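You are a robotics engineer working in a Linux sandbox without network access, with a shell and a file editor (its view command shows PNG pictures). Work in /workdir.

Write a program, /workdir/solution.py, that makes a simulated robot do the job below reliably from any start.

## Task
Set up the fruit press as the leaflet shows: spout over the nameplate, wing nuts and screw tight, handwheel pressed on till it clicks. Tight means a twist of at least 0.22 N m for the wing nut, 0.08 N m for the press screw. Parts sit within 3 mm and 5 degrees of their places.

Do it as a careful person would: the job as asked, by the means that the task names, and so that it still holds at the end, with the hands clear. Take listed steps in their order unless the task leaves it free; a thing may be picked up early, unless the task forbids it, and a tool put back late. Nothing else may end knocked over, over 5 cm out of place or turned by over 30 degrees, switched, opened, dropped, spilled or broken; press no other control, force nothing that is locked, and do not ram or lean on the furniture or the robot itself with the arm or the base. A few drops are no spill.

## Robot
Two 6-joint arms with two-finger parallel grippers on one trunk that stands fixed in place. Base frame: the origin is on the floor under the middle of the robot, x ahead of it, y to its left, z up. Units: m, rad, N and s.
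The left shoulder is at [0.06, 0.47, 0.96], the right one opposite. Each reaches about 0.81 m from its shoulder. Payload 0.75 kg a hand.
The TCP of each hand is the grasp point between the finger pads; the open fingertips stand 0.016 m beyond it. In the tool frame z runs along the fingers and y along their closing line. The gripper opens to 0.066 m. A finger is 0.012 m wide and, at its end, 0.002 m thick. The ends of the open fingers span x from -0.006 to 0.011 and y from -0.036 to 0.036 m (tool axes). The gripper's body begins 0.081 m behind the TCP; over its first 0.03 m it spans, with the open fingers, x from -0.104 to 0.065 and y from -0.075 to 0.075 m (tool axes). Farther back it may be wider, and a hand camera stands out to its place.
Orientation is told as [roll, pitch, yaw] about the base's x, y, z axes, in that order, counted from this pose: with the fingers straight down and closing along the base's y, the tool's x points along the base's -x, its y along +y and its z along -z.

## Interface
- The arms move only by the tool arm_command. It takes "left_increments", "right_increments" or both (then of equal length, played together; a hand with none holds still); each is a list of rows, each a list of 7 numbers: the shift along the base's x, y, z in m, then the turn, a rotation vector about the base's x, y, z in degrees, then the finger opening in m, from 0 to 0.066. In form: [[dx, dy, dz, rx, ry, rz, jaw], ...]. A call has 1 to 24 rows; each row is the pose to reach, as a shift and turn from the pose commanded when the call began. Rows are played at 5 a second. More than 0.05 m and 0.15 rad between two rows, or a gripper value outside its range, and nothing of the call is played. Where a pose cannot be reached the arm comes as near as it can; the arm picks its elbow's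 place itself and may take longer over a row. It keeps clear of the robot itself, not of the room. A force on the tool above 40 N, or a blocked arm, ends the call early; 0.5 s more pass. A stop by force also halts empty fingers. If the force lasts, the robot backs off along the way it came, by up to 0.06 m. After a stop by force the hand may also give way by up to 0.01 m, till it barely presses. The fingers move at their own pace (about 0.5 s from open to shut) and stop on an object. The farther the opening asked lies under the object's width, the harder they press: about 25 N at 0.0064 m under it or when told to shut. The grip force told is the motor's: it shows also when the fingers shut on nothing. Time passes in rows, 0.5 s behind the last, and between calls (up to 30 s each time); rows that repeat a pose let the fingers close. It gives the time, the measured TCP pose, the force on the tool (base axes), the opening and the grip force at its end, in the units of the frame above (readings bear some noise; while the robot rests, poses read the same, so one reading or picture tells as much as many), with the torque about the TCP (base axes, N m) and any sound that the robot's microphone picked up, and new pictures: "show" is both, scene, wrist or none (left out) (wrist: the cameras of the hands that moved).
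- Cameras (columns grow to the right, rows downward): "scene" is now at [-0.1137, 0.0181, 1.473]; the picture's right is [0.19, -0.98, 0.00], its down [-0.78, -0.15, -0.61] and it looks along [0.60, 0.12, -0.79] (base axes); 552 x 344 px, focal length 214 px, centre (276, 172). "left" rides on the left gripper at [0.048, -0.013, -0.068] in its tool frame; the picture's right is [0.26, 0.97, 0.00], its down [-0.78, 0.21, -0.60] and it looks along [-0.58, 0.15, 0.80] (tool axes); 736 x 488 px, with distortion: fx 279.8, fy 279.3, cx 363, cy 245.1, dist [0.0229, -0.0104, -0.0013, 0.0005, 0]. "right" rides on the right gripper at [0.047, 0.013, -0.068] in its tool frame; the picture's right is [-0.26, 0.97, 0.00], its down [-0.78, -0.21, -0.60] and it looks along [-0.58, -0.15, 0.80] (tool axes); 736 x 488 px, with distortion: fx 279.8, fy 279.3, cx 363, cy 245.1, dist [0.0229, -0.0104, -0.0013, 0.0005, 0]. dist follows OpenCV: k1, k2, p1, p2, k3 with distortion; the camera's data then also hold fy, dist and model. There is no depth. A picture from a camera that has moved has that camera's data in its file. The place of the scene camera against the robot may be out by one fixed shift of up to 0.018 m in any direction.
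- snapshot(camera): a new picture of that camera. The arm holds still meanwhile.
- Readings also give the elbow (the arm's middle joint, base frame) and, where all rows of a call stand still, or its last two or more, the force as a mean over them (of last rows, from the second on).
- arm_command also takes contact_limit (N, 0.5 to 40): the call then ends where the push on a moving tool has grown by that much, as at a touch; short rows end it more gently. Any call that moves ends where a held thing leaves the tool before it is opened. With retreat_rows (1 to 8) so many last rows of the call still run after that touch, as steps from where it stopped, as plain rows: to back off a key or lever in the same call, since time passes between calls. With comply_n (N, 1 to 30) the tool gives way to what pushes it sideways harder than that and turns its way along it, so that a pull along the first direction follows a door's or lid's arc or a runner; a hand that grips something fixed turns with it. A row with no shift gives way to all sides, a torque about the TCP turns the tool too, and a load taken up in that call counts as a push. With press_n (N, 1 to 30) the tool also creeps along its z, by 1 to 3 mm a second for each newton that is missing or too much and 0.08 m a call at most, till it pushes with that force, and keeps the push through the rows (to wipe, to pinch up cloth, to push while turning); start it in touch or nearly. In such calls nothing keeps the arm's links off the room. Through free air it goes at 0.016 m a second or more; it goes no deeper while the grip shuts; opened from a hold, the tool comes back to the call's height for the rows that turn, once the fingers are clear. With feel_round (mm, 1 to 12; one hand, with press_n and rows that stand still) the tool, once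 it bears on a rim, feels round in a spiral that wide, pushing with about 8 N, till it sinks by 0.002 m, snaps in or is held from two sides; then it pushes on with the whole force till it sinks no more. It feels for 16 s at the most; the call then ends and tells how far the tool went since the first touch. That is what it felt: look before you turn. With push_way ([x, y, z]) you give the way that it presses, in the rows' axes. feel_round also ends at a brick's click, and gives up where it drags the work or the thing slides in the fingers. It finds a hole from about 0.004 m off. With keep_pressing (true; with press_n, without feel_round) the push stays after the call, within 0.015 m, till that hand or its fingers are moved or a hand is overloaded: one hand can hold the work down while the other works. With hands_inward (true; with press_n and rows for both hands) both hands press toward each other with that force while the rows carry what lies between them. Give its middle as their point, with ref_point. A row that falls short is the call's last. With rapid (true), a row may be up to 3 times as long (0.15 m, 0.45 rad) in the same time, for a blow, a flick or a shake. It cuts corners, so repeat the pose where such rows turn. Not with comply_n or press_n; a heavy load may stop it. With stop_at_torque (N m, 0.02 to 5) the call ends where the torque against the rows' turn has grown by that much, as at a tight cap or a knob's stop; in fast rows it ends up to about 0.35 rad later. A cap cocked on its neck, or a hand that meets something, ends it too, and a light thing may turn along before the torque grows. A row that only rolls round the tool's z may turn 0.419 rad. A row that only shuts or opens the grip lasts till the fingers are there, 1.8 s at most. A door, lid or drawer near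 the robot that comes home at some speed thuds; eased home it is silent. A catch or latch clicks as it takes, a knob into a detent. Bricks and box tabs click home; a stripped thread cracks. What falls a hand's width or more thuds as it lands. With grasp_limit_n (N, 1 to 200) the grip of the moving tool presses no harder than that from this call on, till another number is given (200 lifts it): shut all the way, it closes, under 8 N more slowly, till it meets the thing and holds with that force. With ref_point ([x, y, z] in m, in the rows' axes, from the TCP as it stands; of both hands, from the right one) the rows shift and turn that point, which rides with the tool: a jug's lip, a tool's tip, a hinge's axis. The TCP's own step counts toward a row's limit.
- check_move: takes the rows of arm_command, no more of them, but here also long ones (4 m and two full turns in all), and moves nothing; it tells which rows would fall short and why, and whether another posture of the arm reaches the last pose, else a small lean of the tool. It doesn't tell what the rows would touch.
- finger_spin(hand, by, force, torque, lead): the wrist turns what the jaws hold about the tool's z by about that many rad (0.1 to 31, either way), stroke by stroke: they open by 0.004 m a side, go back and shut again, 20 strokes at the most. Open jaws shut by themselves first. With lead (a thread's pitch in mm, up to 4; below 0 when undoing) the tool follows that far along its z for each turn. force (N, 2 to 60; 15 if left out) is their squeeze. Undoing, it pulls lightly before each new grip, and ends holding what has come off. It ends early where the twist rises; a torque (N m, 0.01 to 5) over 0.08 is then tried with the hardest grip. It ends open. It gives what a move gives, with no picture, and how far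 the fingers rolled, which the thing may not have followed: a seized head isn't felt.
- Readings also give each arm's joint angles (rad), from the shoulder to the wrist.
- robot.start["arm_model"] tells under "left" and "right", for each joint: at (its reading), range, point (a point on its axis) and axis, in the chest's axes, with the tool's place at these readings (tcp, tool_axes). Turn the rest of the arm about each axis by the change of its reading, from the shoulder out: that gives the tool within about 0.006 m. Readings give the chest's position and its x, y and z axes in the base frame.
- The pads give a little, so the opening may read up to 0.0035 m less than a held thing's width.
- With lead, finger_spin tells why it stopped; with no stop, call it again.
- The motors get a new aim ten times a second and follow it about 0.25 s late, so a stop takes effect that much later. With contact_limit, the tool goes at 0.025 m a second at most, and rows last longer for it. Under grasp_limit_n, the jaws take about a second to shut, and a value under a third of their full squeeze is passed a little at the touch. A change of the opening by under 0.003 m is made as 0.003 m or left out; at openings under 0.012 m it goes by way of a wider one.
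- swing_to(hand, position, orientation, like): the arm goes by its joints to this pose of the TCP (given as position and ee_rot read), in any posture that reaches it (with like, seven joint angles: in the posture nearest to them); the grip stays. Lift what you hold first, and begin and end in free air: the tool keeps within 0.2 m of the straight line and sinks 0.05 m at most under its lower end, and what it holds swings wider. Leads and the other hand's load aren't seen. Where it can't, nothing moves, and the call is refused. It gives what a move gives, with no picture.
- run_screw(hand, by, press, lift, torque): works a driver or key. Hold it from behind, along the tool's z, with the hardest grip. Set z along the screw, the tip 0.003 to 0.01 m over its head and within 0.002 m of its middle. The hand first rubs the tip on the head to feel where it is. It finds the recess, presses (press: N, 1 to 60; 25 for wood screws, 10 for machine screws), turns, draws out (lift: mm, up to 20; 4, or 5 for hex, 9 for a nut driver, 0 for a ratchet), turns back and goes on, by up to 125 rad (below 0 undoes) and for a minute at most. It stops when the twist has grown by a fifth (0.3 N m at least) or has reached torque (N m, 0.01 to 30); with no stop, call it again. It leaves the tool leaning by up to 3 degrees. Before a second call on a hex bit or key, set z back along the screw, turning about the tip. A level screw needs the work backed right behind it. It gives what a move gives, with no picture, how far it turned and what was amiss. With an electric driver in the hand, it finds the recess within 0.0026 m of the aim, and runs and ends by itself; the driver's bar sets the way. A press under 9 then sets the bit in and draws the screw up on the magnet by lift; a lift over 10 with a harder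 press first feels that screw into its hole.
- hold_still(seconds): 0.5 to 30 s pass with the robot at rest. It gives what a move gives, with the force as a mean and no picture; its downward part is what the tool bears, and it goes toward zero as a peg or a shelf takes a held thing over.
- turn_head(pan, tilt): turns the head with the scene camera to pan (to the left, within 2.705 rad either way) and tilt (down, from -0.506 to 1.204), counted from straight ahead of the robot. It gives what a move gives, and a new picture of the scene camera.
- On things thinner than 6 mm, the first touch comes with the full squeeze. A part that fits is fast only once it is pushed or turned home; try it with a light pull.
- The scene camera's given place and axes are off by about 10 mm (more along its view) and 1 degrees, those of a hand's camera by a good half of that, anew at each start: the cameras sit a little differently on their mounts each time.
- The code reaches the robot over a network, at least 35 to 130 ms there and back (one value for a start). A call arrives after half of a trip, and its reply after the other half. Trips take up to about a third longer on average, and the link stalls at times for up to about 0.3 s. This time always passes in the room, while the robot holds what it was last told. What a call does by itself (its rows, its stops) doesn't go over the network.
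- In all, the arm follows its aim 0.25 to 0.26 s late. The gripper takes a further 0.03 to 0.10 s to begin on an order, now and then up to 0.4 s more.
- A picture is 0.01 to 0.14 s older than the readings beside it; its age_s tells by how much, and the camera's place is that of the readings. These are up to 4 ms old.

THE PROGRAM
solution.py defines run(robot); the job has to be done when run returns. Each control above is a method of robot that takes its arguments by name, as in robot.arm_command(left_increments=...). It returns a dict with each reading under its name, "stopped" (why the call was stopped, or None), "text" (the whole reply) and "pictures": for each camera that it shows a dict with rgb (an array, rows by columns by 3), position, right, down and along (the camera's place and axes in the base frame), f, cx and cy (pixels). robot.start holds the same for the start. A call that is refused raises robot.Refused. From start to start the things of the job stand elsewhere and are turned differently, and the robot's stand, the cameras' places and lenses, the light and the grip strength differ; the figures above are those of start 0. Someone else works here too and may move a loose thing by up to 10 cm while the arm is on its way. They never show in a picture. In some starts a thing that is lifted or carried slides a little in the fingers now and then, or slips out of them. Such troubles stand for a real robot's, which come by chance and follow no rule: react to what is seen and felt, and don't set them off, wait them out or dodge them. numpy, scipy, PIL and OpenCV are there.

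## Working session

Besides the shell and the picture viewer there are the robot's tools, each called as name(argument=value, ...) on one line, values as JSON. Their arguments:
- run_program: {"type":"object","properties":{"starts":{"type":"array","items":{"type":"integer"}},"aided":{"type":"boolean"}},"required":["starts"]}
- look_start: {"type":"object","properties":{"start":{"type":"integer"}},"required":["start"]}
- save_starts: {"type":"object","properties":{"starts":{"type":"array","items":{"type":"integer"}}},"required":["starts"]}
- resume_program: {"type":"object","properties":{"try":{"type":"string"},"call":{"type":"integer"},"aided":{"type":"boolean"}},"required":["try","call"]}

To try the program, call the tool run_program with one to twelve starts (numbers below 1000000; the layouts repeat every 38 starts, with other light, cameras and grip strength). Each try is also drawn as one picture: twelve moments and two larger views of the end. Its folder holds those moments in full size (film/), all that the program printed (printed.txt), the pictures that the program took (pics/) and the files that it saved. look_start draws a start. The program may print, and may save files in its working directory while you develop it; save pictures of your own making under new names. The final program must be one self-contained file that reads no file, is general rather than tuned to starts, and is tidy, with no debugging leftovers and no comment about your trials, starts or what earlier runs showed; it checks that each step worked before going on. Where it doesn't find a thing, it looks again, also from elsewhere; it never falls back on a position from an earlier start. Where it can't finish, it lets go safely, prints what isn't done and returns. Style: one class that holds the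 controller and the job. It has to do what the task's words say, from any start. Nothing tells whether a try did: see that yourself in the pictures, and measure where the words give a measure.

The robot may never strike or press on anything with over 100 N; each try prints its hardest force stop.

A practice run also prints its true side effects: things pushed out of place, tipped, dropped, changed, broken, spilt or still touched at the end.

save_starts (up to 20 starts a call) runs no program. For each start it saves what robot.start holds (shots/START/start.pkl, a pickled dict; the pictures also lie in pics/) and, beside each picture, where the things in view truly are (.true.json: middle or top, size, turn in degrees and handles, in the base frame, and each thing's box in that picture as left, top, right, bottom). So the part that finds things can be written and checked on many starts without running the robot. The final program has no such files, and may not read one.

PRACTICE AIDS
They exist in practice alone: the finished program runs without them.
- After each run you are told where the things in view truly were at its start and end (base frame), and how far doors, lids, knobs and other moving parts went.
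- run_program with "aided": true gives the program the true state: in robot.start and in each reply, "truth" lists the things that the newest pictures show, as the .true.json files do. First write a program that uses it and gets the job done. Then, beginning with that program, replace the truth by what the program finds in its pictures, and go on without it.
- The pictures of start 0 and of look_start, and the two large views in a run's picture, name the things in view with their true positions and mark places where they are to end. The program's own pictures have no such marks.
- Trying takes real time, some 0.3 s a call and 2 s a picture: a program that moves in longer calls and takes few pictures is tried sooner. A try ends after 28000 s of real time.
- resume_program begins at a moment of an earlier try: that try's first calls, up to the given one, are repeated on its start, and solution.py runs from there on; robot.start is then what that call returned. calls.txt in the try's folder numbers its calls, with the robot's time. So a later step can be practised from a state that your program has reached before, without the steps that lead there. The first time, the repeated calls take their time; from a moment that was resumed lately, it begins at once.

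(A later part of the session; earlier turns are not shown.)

```bash
cd /workdir; ls; wc -l src/*; ls runs | tail -15; cat dev/stub.py; cat dev/build.py
```

```text
data
dev
pics
runs
shots
solution.py
src
start0
   278 src/a_geom.py
    26 src/b_grip.py
   140 src/b_parts.py
   180 src/c_cam.py
    35 src/d_const.py
   396 src/e_ctl.py
   257 src/e_find.py
   234 src/f_skill.py
   205 src/f_tow.py
   311 src/g_job.py
  2062 total
040_start233
040_start239
040_start243
041_start245
041_start247
041_start248
041_start249
041_start250
041_start251
041_start252
041_start253
041_start254
041_start255
041_start256
041_start277
import sys; sys.path.insert(0,'/workdir/dev')
from core import *
def run(robot):
    Dev(Logger(robot)).work()
"assembles the self-contained solution from src/"
import glob,re,sys,ast
text='\n\n'.join(open(f).read().strip('\n')+'\n' for f in sorted(glob.glob('/workdir/src/*.py')))
text='\n'.join(l for l in text.split('\n') if not l.lstrip().startswith(('self.log(','self.mark(')))
text=text.replace('def work(self, skip=0):','def work(self):').replace('list(self.steps())[skip:]','list(self.steps())')
text=re.sub(r'\n{3,}(?=    \S)','\n\n',text);text=re.sub(r'\n{4,}','\n\n\n',text)
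ast.parse(text);assert 'mm(' not in text and '.log(\'' not in text
out=sys.argv[1] if len(sys.argv)>1 else '/workdir/solution.py'
open(out,'w').write(text);print(out,len(text.split('\n')),'lines; longest',max(map(len,text.split('\n'))))
```

```bash
cd /workdir; cat src/g_job.py
```

```text
    # ------------------------------------------------------------ the steps of the job

    def place_of(self, name, entering=False):
        """Where a part belongs on the press; on its way in, it keeps to the middle of its mate."""
        place = self.where["base"] @ at(self.studs.get(name, 0.0), 0, PARTS[name].seat)
        if name in MATES:
            mate, height, share = MATES[name]
            place[:2, 3] += max(share, 0.8 * entering) * (apply(self.where[mate], [0, 0, height]) - place[:3, 3])[:2]
        return place

    def in_seat(self, name, pose):
        """Whether a part at this pose is down in its place, and at most has to be centred there."""
        miss = offset(self.place_of(name), pose) if name in FREE and self.fitted == list(ORDER[:ORDER.index(name)]) else np.ones(6)
        return np.hypot(*miss[:2]) < 0.006 and miss[2] < 0.004 and tilt_of(pose) < 0.075

    def look_round(self, hand, names):
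        """Takes a picture, to see how the load is held and where these parts are; gives their fits."""
        view = self.picture(hand)
        if self.held[hand]:
            need(self.check_hold(hand, view).score > 0.4, f"the {self.held[hand].name} is not held as it should be")
        return [self.sight(hand, view, name) for name in names]

    def guides(self, name):
        """The parts that show the way to a part's place."""
        mates = [MATES[name][0]] if name in MATES else []
        return ["base"] + [other for other in ("pan", "beam") if other in self.fitted + mates and other not in mates][-1:] + mates

    def press(self, hand, force, rows, **options):
        """Pushes straight down with a force."""
        self.call("arm_command", **{hand + "_increments": [[0.0] * 6 + [float(self.jaw[hand])]] * rows},
                  press_n=force, push_way=[0.0, 0.0, -1.0], **options)
        self.lose_aim(hand)

    def goals(self, name):
        """The poses in which a part may be put on the press; on a thread it may begin at any turn."""
        place = self.where["base"] @ at(self.studs.get(name, 0.0), 0, PARTS[name].seat + PARTS[name].proud)
        return self.alike(name, place, 0 if name in THREADS else None)

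    def share_studs(self):
        """Gives each nut its stud, such that both are easy to carry."""
        def cost(studs):
            self.studs = studs
            return sum(min(self.plan_carry(name, self.goals(name)).cost, 50) for name in NUTS)

        self.studs = min((dict(zip(NUTS, STUDS)), dict(zip(NUTS, STUDS[::-1]))), key=cost)

    def bring(self, name):
        """Fetches a part; gives the hand that holds it and the turn that it is to have in its place."""
        if name in NUTS and not self.studs:
            self.find_missing()
            self.share_studs()
        carry = self.fetch(name, self.goals(name))
        yaw, period = yaw_of(inverse(self.where["base"]) @ carry.goal), PARTS[name].period
        return carry.hand, rot_z(yaw - (wrap(yaw, period) if period and name not in THREADS else 0))

    def held_over(self, hand, name, turn, height):
        """The tool pose that holds a part so high over its place."""
        place = self.place_of(name, height > PARTS[name].proud + 0.003)
        return raised(place @ turn @ inverse(self.held[hand].pose), height)

    def line_up(self, hand, name, turn):
        """Carries the held part to just above its place."""
        goal, entry, scores = functools.partial(self.held_over, hand, name, turn), PARTS[name].entry, []
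        self.travel(hand, self.standoff(hand, goal(0), entry + 0.03))
        for height in (0.014, 0.004):
            scores += [fit.score for fit in self.look_round(hand, self.guides(name)) if fit.count]
            need(max(scores, default=1) > 0.4, "the press is not where it was")
            self.descend(hand, goal(entry + height))
        self.settle(hand, goal(entry + 0.004))

    def lower(self, hand, name, turn):
        """Lowers the held part into its place, feeling round where it catches, and centres it within its play."""
        goal, spec = functools.partial(self.held_over, hand, name, turn), PARTS[name]
        for _ in range(3):
            self.descend(hand, goal(max(spec.proud, spec.entry - 0.012)), 0.005)
            if self.force(hand)[2] < 6 and self.descend(hand, goal(spec.proud + 0.004), 0.01) < 0.003:
                self.descend(hand, goal(-0.002), 0.005)
            self.look_round(hand, [])
            height = offset(self.place_of(name), self.tool(hand) @ self.held[hand].pose)[2]
            if height < spec.proud + 0.003:
                for _ in range(8 * (name in FREE)):
                    miss = offset(self.tool(hand), goal(min(max(height, 0) + 0.001, spec.proud + 0.003)))
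                    if np.hypot(*miss[:2]) > 0.0008 or abs(miss[5]) > 0.03:
                        self.nudge(hand, miss, CLOSE)
                return
            self.press(hand, 8, 2, feel_round=4)
            self.loosen(0.002)
            self.look_round(hand, self.guides(name))
        need(False, f"the {name} does not go into its place")

    def seated(self, hand, name, proud):
        """Looks whether a part sits in its place, at most so proud; in doubt, from other sides too."""
        seen, start = False, self.where[name]
        for turn in (None, 0.0, 0.7, -0.7):
            if turn is not None and not self.look_at(hand, start[:3, 3], 0.2, turn, 0.3):
                continue
            view = self.picture(hand)
            fit = [self.sight(hand, view, other, 0.65) for other in self.guides(name) + [name]][-1]
            if not fit.good and not seen and turn is not None:
                self.note(name, start, STRAY)
                fit = self.sight(hand, view, name, 0.65)
            if fit.good and fit.count >= 25:
                seen, miss, tilt = True, between(self.place_of(name), self.where[name]), tilt_of(self.where[name])
                yaw = wrap(miss[5], PARTS[name].period) if name in ("pan", "beam") else 0.0
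                self.log('SEATED', name, mm(miss), np.degrees(tilt))
                aside = max(np.hypot(*miss[:2]), np.hypot(*between(self.where["base"], self.where[name])[:2]) * (name in FREE))
                if aside < 0.0025 and miss[2] < proud + 0.0027 and max(tilt, abs(yaw)) < (0.13 if name in NUTS else 0.075):
                    return True
        if not seen:
            self.lose(name, start[:3, 3])
        return False

    def put_on(self, name):
        """Puts a part in its place, and checks it there."""
        proud = 0.0 if name == "bag" else 1.3 * PARTS[name].proud
        if not (self.on_press(name) and self.seated(self.nearest(self.where[name][:3, 3]), name, proud)):
            hand, turn = self.bring(name)
            self.clicked = False
            self.look_round(hand, [])
            if not self.in_seat(name, self.tool(hand) @ self.held[hand].pose):
                self.line_up(hand, name, turn)
            self.lower(hand, name, turn)
            self.let_go(hand)
            self.rise(hand, 0.06)
            self.loosen(0.0005)
            need(self.seated(hand, name, proud), f"the {name} does not sit in its place")
        self.fitted.append(name)

    def twist(self, hand):
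        """The torque that resists a clockwise roll of the downward tool."""
        return self.reading[hand + "_ft_torque"][2]

    def upright_grip(self, hand, name, wrist):
        """The tool straight above a nut or the screw and flat on its sides, with the wrist near this angle."""
        thread = THREADS[name]
        spot = apply(self.where[name], [0, 0, thread.height])
        tips = max(spot[2], self.where["beam"][2, 3] + thread.floor)
        pose = pointing((*spot[:2], tips + 0.017), yaw_of(self.where[name]) + thread.turn)
        wrist = max(wrist, LOWEST[5] + thread.flats / 2 - 0.1)
        return pose @ rot_z(round((wrist - self.angles_for(hand, pose)[5]) / thread.flats) * thread.flats)

    def stroke(self, hand, thread, proud):
        """Rolls the wrist on to the end of its range, or till the torque is there: slowly near the seat, and by small
        steps for a while after any resistance."""
        wary, near = 0, self.joints(hand)[5] + (proud - 0.0012) / thread.pitch * 2 * PI
        for _ in range(120):
            left, free = np.array([HIGHEST[5] - 0.35, near]) - self.joints(hand)[5]
            wary = 10 if self.twist(hand) > 0.14 else wary - 1
            if self.twist(hand) >= thread.torque or left < (-0.3 if wary > 0 else 0.05):
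                return
            if wary > 0:
                self.play(hand, [self.aim[hand] @ rot_z(0.03)] * 3)
                self.log('more', self.twist(hand), self.joints(hand)[5], backward(hand, self.aim[hand])[5])
            elif not self.roll(hand, self.resting(hand), min(left, max(free, thread.creep)), 0.14 if free > 0.5 else 0.05,
                               stop_at_torque=0.12):
                wary = 4

    def sight_turned(self, hand, name, turned):
        """Looks at a nut or the screw after a stroke, which it may have followed only in part."""
        thread, view = THREADS[name], self.picture(hand)
        self.loosen(0.0003)
        self.sight(hand, view, "beam")
        pose = self.where[name] @ at(z=-thread.pitch * turned / (2 * PI), yaw=-turned)
        poses = [pose @ rot_z(slip) for slip in np.arange(0, thread.flats, 0.09)]
        need(self.sight_among(hand, view, name, poses, [0.001] * 3 + [0.02, 0.02, 0.12]), f"the {name} is not on its thread")
        return (inverse(self.where["beam"]) @ self.where[name])[2, 3] - PARTS[name].seat + PARTS["beam"].seat

    def tighten(self, name):
        """Turns a nut or the screw down, stroke by stroke, till it is in its seat and takes the torque."""
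        hand, thread, turned = self.nearest(self.where[name][:3, 3]), THREADS[name], 0.0
        first = LOWEST[5] + 0.1 + thread.flats / 2
        self.stand_by(hand)
        self.jaw[hand] = 0.054
        self.travel(hand, self.standoff(hand, self.upright_grip(hand, name, first), 0.045))
        self.look_round(hand, ["base"])
        proud = self.sight_turned(hand, name, 0.0)
        self.settle(hand, raised(self.upright_grip(hand, name, self.joints(hand)[5]), 0.025), FAIR, 2)
        self.descend(hand, self.upright_grip(hand, name, self.joints(hand)[5]))
        for _ in range(30):
            grip = self.upright_grip(hand, name, self.joints(hand)[5])
            if not self.settle(hand, grip, LOOSE, 3):
                need(self.settle(hand, grip, 2 * LOOSE, 3), f"the hand does not come to rest at the {name}")
            self.set_jaw(hand, 0.0)
            need(EMPTY < self.width(hand) < 0.029, f"the {name} is not between the fingers")
            start = self.joints(hand)[5]
            self.stroke(hand, thread, proud)
            tight, turned = self.twist(hand) >= thread.torque, self.joints(hand)[5] - start
            self.log('STROKE', round(turned, 2), self.twist(hand), round(proud * 1e3, 1), self.force(hand), self.width(hand))
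            self.relax(hand)
            self.set_jaw(hand, 0.054)
            if not tight:
                self.settle(hand, frame(self.tool(hand)[:3, :3], grip[:3, 3] + 0.008 * UP), 2 * LOOSE, 3)
                flats = (self.joints(hand)[5] - LOWEST[5] - 0.1) // thread.flats
                self.roll(hand, self.aim[hand], -flats * thread.flats, 0.4)
            proud = self.sight_turned(hand, name, turned)
            if tight:
                self.rise(hand, 0.06)
                need(self.seated(hand, name, 0.0), f"the {name} binds short of its seat")
                return
        need(False, f"the {name} does not get tight")

    def click_home(self):
        """Presses on the handwheel's hub with the shut fingertips, harder and harder, till it clicks."""
        def goal(height):
            hub = apply(self.where["wheel"], [0, 0, 0.0184 + height])
            return pointing(hub, self.bearing(hand, hub)) @ at(-0.004, 0, -0.017)

        hand = self.nearest(self.where["wheel"][:3, 3])
        if not self.clicked:
            self.stand_by(hand)
            self.travel(hand, self.standoff(hand, goal(0), 0.04))
            need(self.look_round(hand, ["base", "beam", "wheel"])[-1].good, "the handwheel is not where it was")
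            self.set_jaw(hand, 0.0)
            self.settle(hand, goal(0.008), FAIR, 4)
            self.descend(hand, goal(-0.003), 0.004)
            for force in (12, 20, 26, 30):
                if not self.clicked:
                    self.press(hand, force, 10)
            for _ in range(8):
                if not self.clicked and self.force(hand)[2] < 35:
                    self.nudge(hand, np.r_[0, 0, -0.005, 0, 0, 0], learn=1.0)
            self.rise(hand, 0.05)
            self.set_jaw(hand, OPEN)
        need(self.clicked, "the handwheel does not click")
        need(self.seated(hand, "wheel", 0.0), "the handwheel does not sit in its place")

    # ------------------------------------------------------------ the whole job

    def free_hand(self, hand):
        """After a mishap: takes the strain off a hand, and lays its load back or notes it as lost."""
        load = self.held[hand]
        self.relax(hand)
        if load and self.width(hand) < EMPTY:
            spot, self.held[hand] = (self.tool(hand) @ load.pose)[:3, 3], None
            if load.source[2, 3] > TABLE + 0.025 and np.hypot(*(spot - load.source[:3, 3])[:2]) < 0.01:
                self.note(load.name, load.source, [0.002, 0.002, 0.003, 0.03, 0.03, 0.1])
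            else:
                self.lose(load.name, spot)
            load = None
        if not load:
            self.set_jaw(hand, min(self.width(hand) + 0.02, OPEN))
        if self.tool(hand)[2, 3] < 1.0:
            self.rise(hand, max(0.05, PARTS[load.name].entry + 0.01) if load else 0.05)
        if load:
            self.set_down(hand, load.source)

    def find_press(self):
        """Looks whether the base has been shifted, and moves what stands on it along."""
        before = self.where["base"]
        hand, doubt = self.nearest(before[:3, 3]), [0.006, 0.006, 0.0004, 0.002, 0.002, 0.05]
        for turn in (0.0, 0.8, -0.8):
            if self.look_at(hand, apply(before, [0, 0, 0.06]), 0.33, turn, 0.4):
                view = self.picture(hand)
                if self.sight(hand, view, "base", 0.68).good or self.sight_among(hand, view, "base", [before], doubt):
                    break
                if self.search(hand, view, "base", before[:3, 3], 0.2):
                    self.note("base", min(self.alike("base", self.where["base"]), key=lambda pose: abs(between(before, pose)[5])), doubt)
                    self.sight(hand, view, "base")
                    break
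        for name in [name for name in self.fitted if name in self.where]:
            self.note(name, self.where["base"] @ inverse(before) @ self.where[name], [0.001] * 3 + [0.01, 0.01, 0.03])

    def attempt(self, title, action, tries):
        """Tries a step, clearing up after each mishap; tells whether it worked."""
        for count in range(tries):
            try:
                if count:
                    self.clear_up()
                action()
                self.mark(title.split()[-1] + title[0])
                return True
            except (RuntimeError, self.robot.Refused, np.linalg.LinAlgError) as trouble:
                print(f"{title}: {trouble}")
                self.log('TROUBLE', title, trouble)
        return False

    def clear_up(self):
        for hand in HANDS:
            if self.held[hand] or np.linalg.norm(offset(self.measured(hand), PARKED[hand])[:3]) > 0.08:
                self.mishaps[hand].append(self.tool(hand))
                self.free_hand(hand)
        if "base" in self.where:
            self.find_press()

    def withdraw(self):
        """Ends with empty hands, clear of everything."""
        for hand in HANDS:
            if self.held[hand]:
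                self.free_hand(hand)
            self.park(hand)

    def steps(self):
        yield "find the parts", self.survey
        yield "draw the base within reach", self.tow
        yield "find the nameplate", self.face_base
        for name in ORDER:
            yield f"put on the {name}", functools.partial(self.put_on, name)
            if name in THREADS:
                yield f"tighten the {name}", functools.partial(self.tighten, name)
        yield "press the handwheel home", self.click_home

    def work(self, skip=0):
        steps = list(self.steps())[skip:]
        while steps and self.attempt(*steps[0], 6):
            steps.pop(0)
        self.attempt("withdraw", self.withdraw, 3)
        print("Not done: " + "; ".join(title for title, _ in steps) if steps else "The fruit press is set up.")


def run(robot):
    FruitPress(robot).work()
```

```bash
cd /workdir; cat src/d_const.py src/e_ctl.py
```

```text
# ---------------------------------------------------------------- the job

ORDER = ("pan", "basket", "bag", "plate", "block", "beam", "nut1", "nut2", "screw", "wheel")
# The parts that have play in their places.
FREE = ORDER[:5]
# What a part is centred on: the mate, the height on it, and how far that counts against the base's middle.
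MATES = {"bag": ("basket", 0.03, 0.3), "plate": ("basket", 0.06, 0.3), "block": ("plate", 0.04, 0.3),
         "screw": ("beam", 0.0236, 1.0), "wheel": ("screw", 0.058, 1.0)}
NUT_THREAD = Record(pitch=0.00125, torque=0.4, creep=0.35, flats=PI, turn=0.0, height=0.002, floor=0.02)
THREADS = {"nut1": NUT_THREAD, "nut2": NUT_THREAD,
           "screw": Record(pitch=0.0015, torque=0.22, creep=0.15, flats=PI / 3, turn=PI / 6, height=0.041, floor=0.0266)}
NUTS, STUDS = ("nut1", "nut2"), (-0.1, 0.1)
# Each part in all the ways it may stand on the base, as a cloud of points.
BUILT = {name: np.vstack([apply(at(stud, 0, PARTS[name].seat, yaw), PARTS[name].shape.cloud)
                          for stud in (STUDS if name in NUTS else [0])
                          for yaw in {"pan": (0, PI), "nut1": (0, PI / 2)}.get(name, [0])]) for name in ORDER}
PARKED = {hand: pointing((0.3, SHOULDER[hand][1], 1.08), 0.0, 0.2) for hand in HANDS}
OVERVIEW = ((0.34, 0.11, 0.1), (0.43, 0.13, 0.2), (0.25, 0.13, 0.0), (0.26, 0.4, 0.0), (0.34, 0.42, 0.1), (0.42, 0.4, 0.2))
PLATFORM = (0.19, 0.838)
UPRIGHT_REACH = 0.562
EMPTY = 0.0015
CELL = 0.005
SEARCH_STEP = 0.003
SEARCH_GRID = np.mgrid[0.17:0.8:SEARCH_STEP, -0.75:0.75:SEARCH_STEP]
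# An arm's unknowns: its joints' offsets, the camera's seat, and a remainder that passes.
JOINTS, SEAT, REMAINDER = slice(0, 6), slice(6, 12), slice(12, 18)
ARM_DOUBT = np.r_[[28] * 6, 3, 3, 7, 5, 5, 5, 1, 1, 1, 3, 3, 3] * 0.001
HOLD_DOUBT = np.array([0.0015, 0.0012, 0.0015, 0.04, 0.06, 0.04])
STRAY = np.array([0.006, 0.006, 0.006, 0.1, 0.1, 0.15])
CLOSE = np.array([0.0005, 0.0005, 0.001, 0.015, 0.015, 0.01])
FINE = np.array([0.0007, 0.0007, 0.003, 0.015, 0.015, 0.008])
FAIR = np.array([0.0015, 0.0015, 0.004, 0.025, 0.025, 0.025])
LOOSE = np.array([0.0018, 0.0018, 0.002, 0.035, 0.035, 0.1])


class FruitPress:
    """The controller of both arms, and the job."""

    def __init__(self, robot):
        self.robot = robot
        self.reading = robot.start
        self.aim = {hand: self.measured(hand) for hand in HANDS}
        self.jaw = dict.fromkeys(HANDS, OPEN)
        self.lens = {hand: inverse(self.measured(hand)) @ camera_pose(robot.start["pictures"][hand]) for hand in HANDS}
        self.held = dict.fromkeys(HANDS)
        self.seat_known = dict.fromkeys(HANDS, False)
        self.mishaps = {hand: [] for hand in HANDS}
        self.where, self.lost, self.hints, self.followed, self.studs = {}, {}, [], [], {}
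        self.chance = np.random.default_rng(0)
        self.fitted, self.table, self.votes, self.clicked = [], None, 0.0, False
        self.slots = {name: slice(36 + 6 * i, 42 + 6 * i) for i, name in enumerate(PARTS)}
        self.slots.update(left=slice(0, 18), right=slice(18, 36))
        self.error = {hand: np.zeros(18) for hand in HANDS}
        self.spread = np.diag(np.r_[ARM_DOUBT, ARM_DOUBT, np.ones(6 * len(PARTS))] ** 2)
        self.last_seen_from = {hand: self.measured(hand) for hand in HANDS}

    # ------------------------------------------------------------ readings and calibration

    def call(self, name, **arguments):
        reply = getattr(self.robot, name)(**arguments)
        if "left_position" in reply:
            self.reading = reply
        self.clicked |= any(sound in str(reply.get("heard")) for sound in ("snap", "click"))
        return reply

    def measured(self, hand):
        axes = Rotation.from_euler("xyz", self.reading[hand + "_ee_rot"]).as_matrix()
        return frame(axes, self.reading[hand + "_position"]) @ rot_y(PI)

    def joints(self, hand):
        return np.delete(self.reading[hand + "_joint angles"], 2) * MIRROR[hand]

    def width(self, hand):
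        return self.reading[hand + "_gripper_width"]

    def force(self, hand):
        return np.array(self.reading[hand + "_force"])

    def tool(self, hand, error=None):
        """Where the tool truly is."""
        error = self.error[hand] if error is None else error
        q = self.joints(hand)
        read = self.measured(hand) @ inverse(forward(hand, q))
        return read @ forward(hand, q + error[JOINTS]) @ step(error[REMAINDER])

    def seat(self, hand, error=None):
        """The camera in the tool's frame."""
        return self.lens[hand] @ step((self.error[hand] if error is None else error)[SEAT])

    def angles_for(self, hand, pose):
        """The joint readings at which the tool truly has this pose."""
        error = self.error[hand]
        return backward(hand, pose @ step(-error[REMAINDER])) - error[JOINTS]

    def note(self, name, pose, doubt, within=EYE):
        """Takes a part to be at this pose, with a doubt along and about the axes within which it has that pose."""
        slot, axes = self.slots[name], np.kron(np.eye(2), within[:3, :3])
        self.where[name] = pose
        self.spread[slot, :] = self.spread[:, slot] = 0
        self.spread[slot, slot] = axes.T @ np.diag(np.square(doubt)) @ axes

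    def drift(self, hand):
        """Lets the remainder of the arm's error fade with the way gone since the last picture."""
        way = between(self.last_seen_from[hand], self.measured(hand))
        keep = 0.97 * np.exp(-np.linalg.norm(way[:3]) / 0.15 - np.linalg.norm(way[3:]) / 0.6)
        fade = np.r_[np.ones(12), np.full(6, keep)]
        slot = self.slots[hand]
        self.error[hand] = self.error[hand] * fade
        self.spread[slot, :] *= fade[:, None]
        self.spread[:, slot] *= fade
        self.spread[slot, slot] += np.diag(np.r_[np.full(6, 4e-4), np.zeros(6), ARM_DOUBT[REMAINDER]] ** 2 * (1 - keep**2))
        self.last_seen_from[hand] = self.measured(hand)

    def on_press(self, name):
        return name in self.where and self.where[name][2, 3] > TABLE + 0.025

    def loosen(self, shift, name="base"):
        """Allows for a part having slid so far; the press slides as a whole."""
        whole = name in ["base"] + self.fitted
        centre, rates = at(*self.where["base" if whole else name][:3, 3]), np.zeros((len(self.spread), 3))
        slides = [centre @ slide @ inverse(centre) for slide in (at(1e-5), at(y=1e-5), at(yaw=(7e-5 if whole else 2e-4)))]
        for other in ["base"] + list(filter(self.on_press, PARTS)) if whole else [name]:
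            rates[self.slots[other]] = np.transpose([between(self.where[other], slide @ self.where[other]) for slide in slides])
        self.spread += rates @ rates.T * (shift / 1e-5) ** 2

    def expect(self, hand, name):
        """A part's pose in the camera (the fingers' for None), and how that depends on the unknowns."""
        def pose_for(error):
            back = inverse(self.seat(hand, error))
            return back if name is None else back @ inverse(self.tool(hand, error)) @ self.where[name]

        pose = pose_for(self.error[hand])
        rates = np.zeros((6, len(self.spread)))
        rates[:, self.slots[hand]] = np.array([between(pose, pose_for(self.error[hand] + 1e-5 * e))
                                               for e in np.eye(18)]).T / 1e-5
        if name is not None:
            rates[:, self.slots[name]] = np.eye(6)
        return Record(pose=pose, rates=rates, spread=rates @ self.spread @ rates.T)

    def learn(self, expected, fit):
        """Shares out among the unknowns what a fit has shown."""
        gain = self.spread @ expected.rates.T @ np.linalg.inv(expected.spread)
        change = gain @ between(expected.pose, fit.pose)
        self.spread -= gain @ (expected.spread - np.linalg.inv(fit.information)) @ gain.T
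        self.spread = (self.spread + self.spread.T) / 2
        for hand in HANDS:
            self.error[hand] = self.error[hand] + change[self.slots[hand]]
        for name in self.where:
            self.restate(name, step(change[self.slots[name]]))

    def restate(self, name, change):
        """Moves a part's frame, and its doubt with it."""
        slot, rates = self.slots[name], carried(change)
        self.where[name] = self.where[name] @ change
        self.spread[slot, :] = rates @ self.spread[slot, :]
        self.spread[:, slot] = self.spread[:, slot] @ rates.T

    def find_fingers(self, hand, view):
        """Calibrates the camera's seat on the outline of the open fingers."""
        shape, expected = finger_edges(self.width(hand) / MM), self.expect(hand, None)
        _, points, _, normals = visible_edges(view, shape, expected.pose)
        shifts = np.mgrid[-12:13, -12:13, -12:13].reshape(3, -1).T * 1.3 * MM
        match = agreement(view, project(view, apply(expected.pose, points[::3] + shifts[:, None])), normals[::3])
        start = expected.pose @ at(*shifts[match.argmax()])
        fit = fit_edges(view, shape, start, expected.pose, np.linalg.inv(expected.spread))
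        if fit.score > 0.85:
            self.learn(expected, fit)
        return fit.score > 0.85

    # ------------------------------------------------------------ looking

    def picture(self, hand):
        """A picture from the hand's camera; where it is dark, the sum of several."""
        total = 0.0
        for _ in range(16):
            picture = self.call("snapshot", camera=hand)["pictures"][hand]
            total = total + np.asarray(picture["rgb"], np.float32)
            if total.mean() > 40 * (1 + (np.mean(picture["rgb"]) < 20)):
                break
        self.drift(hand)
        view = prepare({**picture, "rgb": total})
        view.keen = prepare({**picture, "rgb": total}, 2.0)
        if not self.seat_known[hand] and self.width(hand) > OPEN - 0.003:
            self.seat_known[hand] = self.find_fingers(hand, view)
        return view

    def screens(self, hand, but):
        """All that may hide a part from this hand's camera, in the camera's frame."""
        back = inverse(self.seat(hand))
        world = back @ inverse(self.tool(hand))
        things = [(PARTS[name].shape, world @ pose) for name, pose in self.where.items() if name != but]
        if self.held[hand] and self.held[hand].name != but:
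            things.append((PARTS[self.held[hand].name].shape, back @ self.held[hand].pose))
        return [(gripper(round(self.width(hand) / MM), False), back)] + things

    def unhidden(self, hand, view, but, points, margin):
        """Which points, given in the camera's frame, show in its picture."""
        shown = in_sight(view, points)
        for shape, pose in self.screens(hand, but):
            shown[shown] = ~hidden(shape, apply(inverse(pose), points[shown]), inverse(pose)[:3, 3], margin)
        return shown

    def match(self, hand, view, name, thorough=True):
        """Fits a part near where it is thought to be."""
        expected = self.expect(hand, name)
        fit = fit_part(view, name, expected.pose, expected.spread, self.screens(hand, name), thorough)
        fit.expected = expected
        return fit

    def sight(self, hand, view, name, least=0.55):
        """Takes over what a fit of the part shows, if it is good; the less of it shows, the better it has to be.
        Where the part does not show as expected, tries whether it has slid or the arm is farther off."""
        fit, before = self.match(hand, view, name), self.spread.copy()
        if fit.count > 50 and (fit.score < 0.72 or fit.surprise > 4.5):
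            self.loosen(0.004, name)
            if not view.anchored:
                self.spread[self.slots[hand], self.slots[hand]][REMAINDER, REMAINDER] += np.diag(2 * ARM_DOUBT[REMAINDER]) ** 2
            wider = self.match(hand, view, name)
            if wider.score > max(0.65, fit.score + (0.1 if fit.surprise < 4.5 else -0.03)):
                fit = wider
            else:
                self.spread = before
        fit.good = fit.score >= (least if fit.count >= 25 else 0.8) and fit.surprise < 6
        if fit.good:
            self.learn(fit.expected, fit)
            view.anchored |= fit.count > 100
        return fit

    def sight_among(self, hand, view, name, poses, doubt):
        """Takes a part to be near the one of these poses that fits best, the likeliest being the first."""
        scores = []
        for pose in poses:
            self.note(name, pose, doubt)
            fit = self.match(hand, view, name, len(poses) < 8)
            scores.append(fit.score * (fit.count >= 25 and fit.surprise < 4))
            if scores[-1] > 0.85:
                break
        self.note(name, poses[int(np.argmax(scores))], doubt)
        return self.sight(hand, view, name).good

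    # ------------------------------------------------------------ moving

    def play(self, hand, poses, **options):
        """Plays tool poses, given as readings; tells whether all of them were played."""
        for first in range(0, len(poses), 24):
            steps = [offset(self.aim[hand], pose) for pose in poses[first:first + 24]]
            rows = [[*map(float, s[:3]), *map(float, np.degrees(s[3:])), float(self.jaw[hand])] for s in steps]
            reply = self.call("arm_command", **{hand + "_increments": rows}, **options)
            if reply["stopped"] or "out of reach" in reply["text"]:
                self.lose_aim(hand)
                return False
            self.aim[hand] = moved(self.aim[hand], steps[-1])
        return True

    def lose_aim(self, hand):
        """After the robot has changed the command by itself, takes the one that holds the arm where it is."""
        self.aim[hand] = self.resting(hand)

    def resting(self, hand):
        """The command under which the joints rest where they are, urged neither way."""
        q = backward(hand, self.measured(hand))
        return forward(hand, q + (self.lag(hand, q, 1) + self.lag(hand, q, -1)) / 2)

    def relax(self, hand):
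        self.push(hand, offset(self.aim[hand], self.resting(hand)))

    def lag(self, hand, q, change):
        """How far the command has to lead joints that stick and sag, as they move this way."""
        span = np.hypot(*(forward(hand, q)[:3, 3] - SHOULDER[hand])[:2])
        return np.radians(np.where(change > 0, [0.1, -0.8 * span, -0.1, 0.1, 0.15, 0.1],
                                   [-0.1, -3.6 * span, -0.75, -0.1, -0.2, -0.1]))

    def correct(self, hand, goal, share):
        """Books a share of what the joints fell short by to the command, so that the next move makes up for it."""
        short = goal - backward(hand, self.measured(hand))
        self.aim[hand] = forward(hand, backward(hand, self.aim[hand]) - share * np.clip(short, -0.04, 0.04))

    def sweep(self, hand, postures):
        """Moves joint by joint through these postures; the shoulder lifts a stretched arm only slowly."""
        postures = [backward(hand, self.aim[hand])] + postures
        goal, change = postures[-1], postures[-1] - postures[-2]
        postures[-1] = goal + self.lag(hand, goal, change)
        poses, shoulder = [self.aim[hand]], postures[0][1]
        for a, b in zip(postures, postures[1:]):
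            for share in np.linspace(0, 1, int(np.abs(b - a).max() / 0.01) + 2):
                q = a + (b - a) * share
                pose = forward(hand, q)
                way = offset(poses[-1], pose)
                heavy = self.span(pose[:3, 3], [hand]) > 0.52 and shoulder - q[1] > (0.02 if self.held[hand] else 0.045)
                if np.linalg.norm(way[:3]) > 0.03 or np.linalg.norm(way[3:]) > 0.11 or share == 1 or heavy:
                    poses.append(pose)
                    shoulder = q[1]
        need(self.play(hand, poses[1:] + poses[-1:] * 2), "the arm was stopped on its way")
        self.correct(hand, goal, 0.5 * (np.abs(change) > 0.05))

    def push(self, hand, way, pace=0.015, **options):
        """Shifts and turns the command along a straight line."""
        count = int(max(np.linalg.norm(way[:3]) / pace, np.linalg.norm(way[3:]) / 0.1)) + 1
        poses = [moved(self.aim[hand], way * min(k / count, 1)) for k in range(1, count + 2)]
        return self.play(hand, poses, **options)

    def nudge(self, hand, way, care=FINE, learn=0.4, pace=0.015):
        """Shifts and turns the tool itself.  A way that is short beside the care spares the stickiest joints."""
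        now = self.measured(hand)
        q = backward(hand, now)
        rates = np.array([offset(now, forward(hand, q + 1e-5 * e)) for e in np.eye(6)]).T / 1e-5 / care[:, None]
        ease = np.radians([1, 0.25, 0.7, 1, 1, 1]) * max(1, np.abs(way / care).max() / 2, abs(way[2] / care[2]) * 2) ** 2
        weight = rates.T @ rates
        change = np.linalg.solve(weight + np.diag(ease**-2), weight @ (backward(hand, moved(now, way)) - q))
        moving = np.abs(change) > np.radians([0.03, 0.15, 0.08, 0.08, 0.06, 0.1])
        command = np.where(moving, q + change + self.lag(hand, q + change, change), backward(hand, self.aim[hand]))
        need(self.push(hand, offset(self.aim[hand], forward(hand, command)), pace), "the hand was stopped")
        self.correct(hand, q + change, learn * moving)

    def settle(self, hand, goal, care=FINE, tries=6):
        """Corrects the command till the tool rests at the goal, within the care."""
        for left in range(tries, -1, -1):
            miss = offset(self.tool(hand), goal)
            there = np.hypot(*miss[:2]) < care[0] and (np.abs(miss) < care).all()
            if there or not left:
                return there
            need(np.linalg.norm(miss[:3]) < 0.12, "the hand is far from its place")
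            self.nudge(hand, miss, care)

    def roll(self, hand, start, angle, pace, **options):
        """Rolls the wrist alone by this angle, from a command."""
        count = int(abs(angle) / pace) + 1
        return self.play(hand, [start @ rot_z(angle * min(k / count, 1)) for k in range(count + 2)], **options)

    def swing(self, hand, pose):
        """A move by the robot's own planner, after which the command is known exactly."""
        angles = Rotation.from_matrix((pose @ rot_y(PI))[:3, :3]).as_euler("xyz")
        self.call("swing_to", hand=hand, position=list(map(float, pose[:3, 3])), orientation=list(map(float, angles)))
        self.aim[hand] = pose

    def set_jaw(self, hand, opening, **options):
        self.jaw[hand] = opening
        return self.play(hand, [self.aim[hand]] * 2, **options)

    # ------------------------------------------------------------ keeping clear

    def obstacles(self, *but):
        clouds = [apply(pose, PARTS[name].shape.cloud) for name, pose in self.where.items() if name not in but]
        return np.vstack(clouds + [np.full((1, 3), 9.0)])

    def clearance(self, pose, jaw, points, load=None):
        """How far the gripper at this pose, with a load, keeps from these points and from the table."""
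        bodies = [(gripper(round(jaw / MM)), pose)] + ([(PARTS[load.name].shape, pose @ load.pose)] if load else [])
        least = 0.05
        for shape, place in bodies:
            local = apply(inverse(place), points)
            local = local[((local > shape.corners.min(0) - least) & (local < shape.corners.max(0) + least)).all(1)]
            least = min(least, distance(shape, local).min()) if len(local) else least
        return least

    def headroom(self, pose, jaw, platform=True, load=None):
        """How far the gripper and its load are above the table, and clear of the robot's own platform."""
        corners = apply(pose, gripper(round(jaw / MM)).corners)
        if load:
            corners = np.vstack([corners, apply(pose @ load.pose, PARTS[load.name].shape.corners)])
        beside = np.maximum(corners[:, 0] - PLATFORM[0], corners[:, 2] - PLATFORM[1]).min() if platform else np.inf
        return min(corners[:, 2].min() - TABLE, beside)

    def route(self, hand, start, end, margin):
        """Postures that lead from start to end past all known things, the shortest such way first."""
        points, load, jaw = self.obstacles(), self.held[hand], self.jaw[hand]

        def room(q):
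            true = q + self.error[hand][JOINTS]
            pose = forward(hand, true)
            return min(self.clearance(pose, jaw, points, load), self.headroom(pose, jaw, load=load),
                       forearm_clearance(hand, true, points))

        ends = [(forward(hand, q)[:3, 3], min(room(q), margin) - 0.003) for q in (start, end)]

        @functools.lru_cache(None)
        def clear(i, j):
            a, b = stops[i], stops[j]
            for share in np.linspace(0, 1, int(np.abs(b - a).max() / 0.03) + 2)[1:]:
                q = a + (b - a) * share
                spot = forward(hand, q)[:3, 3]
                if room(q) < min([margin] + [least + 0.15 * np.linalg.norm(spot - place) for place, least in ends]):
                    return False
            return True

        stops = [start, end]
        for q in (start, end):
            stops += [backward(hand, raised(forward(hand, q), height)) for height in (0.04, 0.09, 0.15)]
            stops += [q + np.array([0, -lift, 0, 0, 0.3 * lift, 0]) for lift in (0.1, 0.2, 0.35)]
            stops += [q + np.array([0, -1.4 * fold, fold, 0, 0.4 * fold, 0]) for fold in (0.3, 0.6, 0.9)]
        stops = stops[:2] + [q for q in stops[2:] if leeway(q) > -0.05]
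        poses = [forward(hand, q) for q in stops]
        queue, done = [(0.0, [0])], set()
        while queue:
            length, path = heapq.heappop(queue)
            if path[-1] in done or (len(path) > 1 and not clear(*path[-2:])):
                continue
            if path[-1] == 1:
                return [stops[i] for i in path[1:]]
            done.add(path[-1])
            for j in set(range(len(stops))) - done:
                way = offset(poses[path[-1]], poses[j])
                heapq.heappush(queue, (length + np.linalg.norm(way * [1, 1, 1, 0.1, 0.1, 0.1]) + 0.01, path + [j]))
        return None

    def travel(self, hand, goal):
        """Goes to a true pose on a way that keeps clear of all known things."""
        start, end = backward(hand, self.aim[hand]), self.angles_for(hand, goal)
        need(leeway(end) > -0.15, "a pose is out of reach")
        route = next(filter(None, (self.route(hand, start, end, margin) for margin in (0.03, 0.012, 0.005))), None)
        need(route, "no free way")
        self.sweep(hand, route)

    def viewpoint(self, hand, target, reach, azimuth, lean, spin=0.0):
        """The tool pose that shows the target from this far, just beyond the fingertips."""
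        pose = pointing((0, 0, 0), azimuth, lean, spin)
        lens = self.lens[hand][:3, 3]
        return at(*(target - apply(pose, lens + reach * unit([-0.2, -8 * lens[1], 1])))) @ pose

    def bearing(self, hand, point):
        return np.arctan2(*(point - SHOULDER[hand])[1::-1])

    def park(self, hand):
        if np.linalg.norm(offset(self.measured(hand), PARKED[hand])[:3]) > 0.08:
            self.travel(hand, PARKED[hand])

    def stand_by(self, working):
        """Gets the other hand out of the way."""
        self.park(HANDS[working == HANDS[0]])
```

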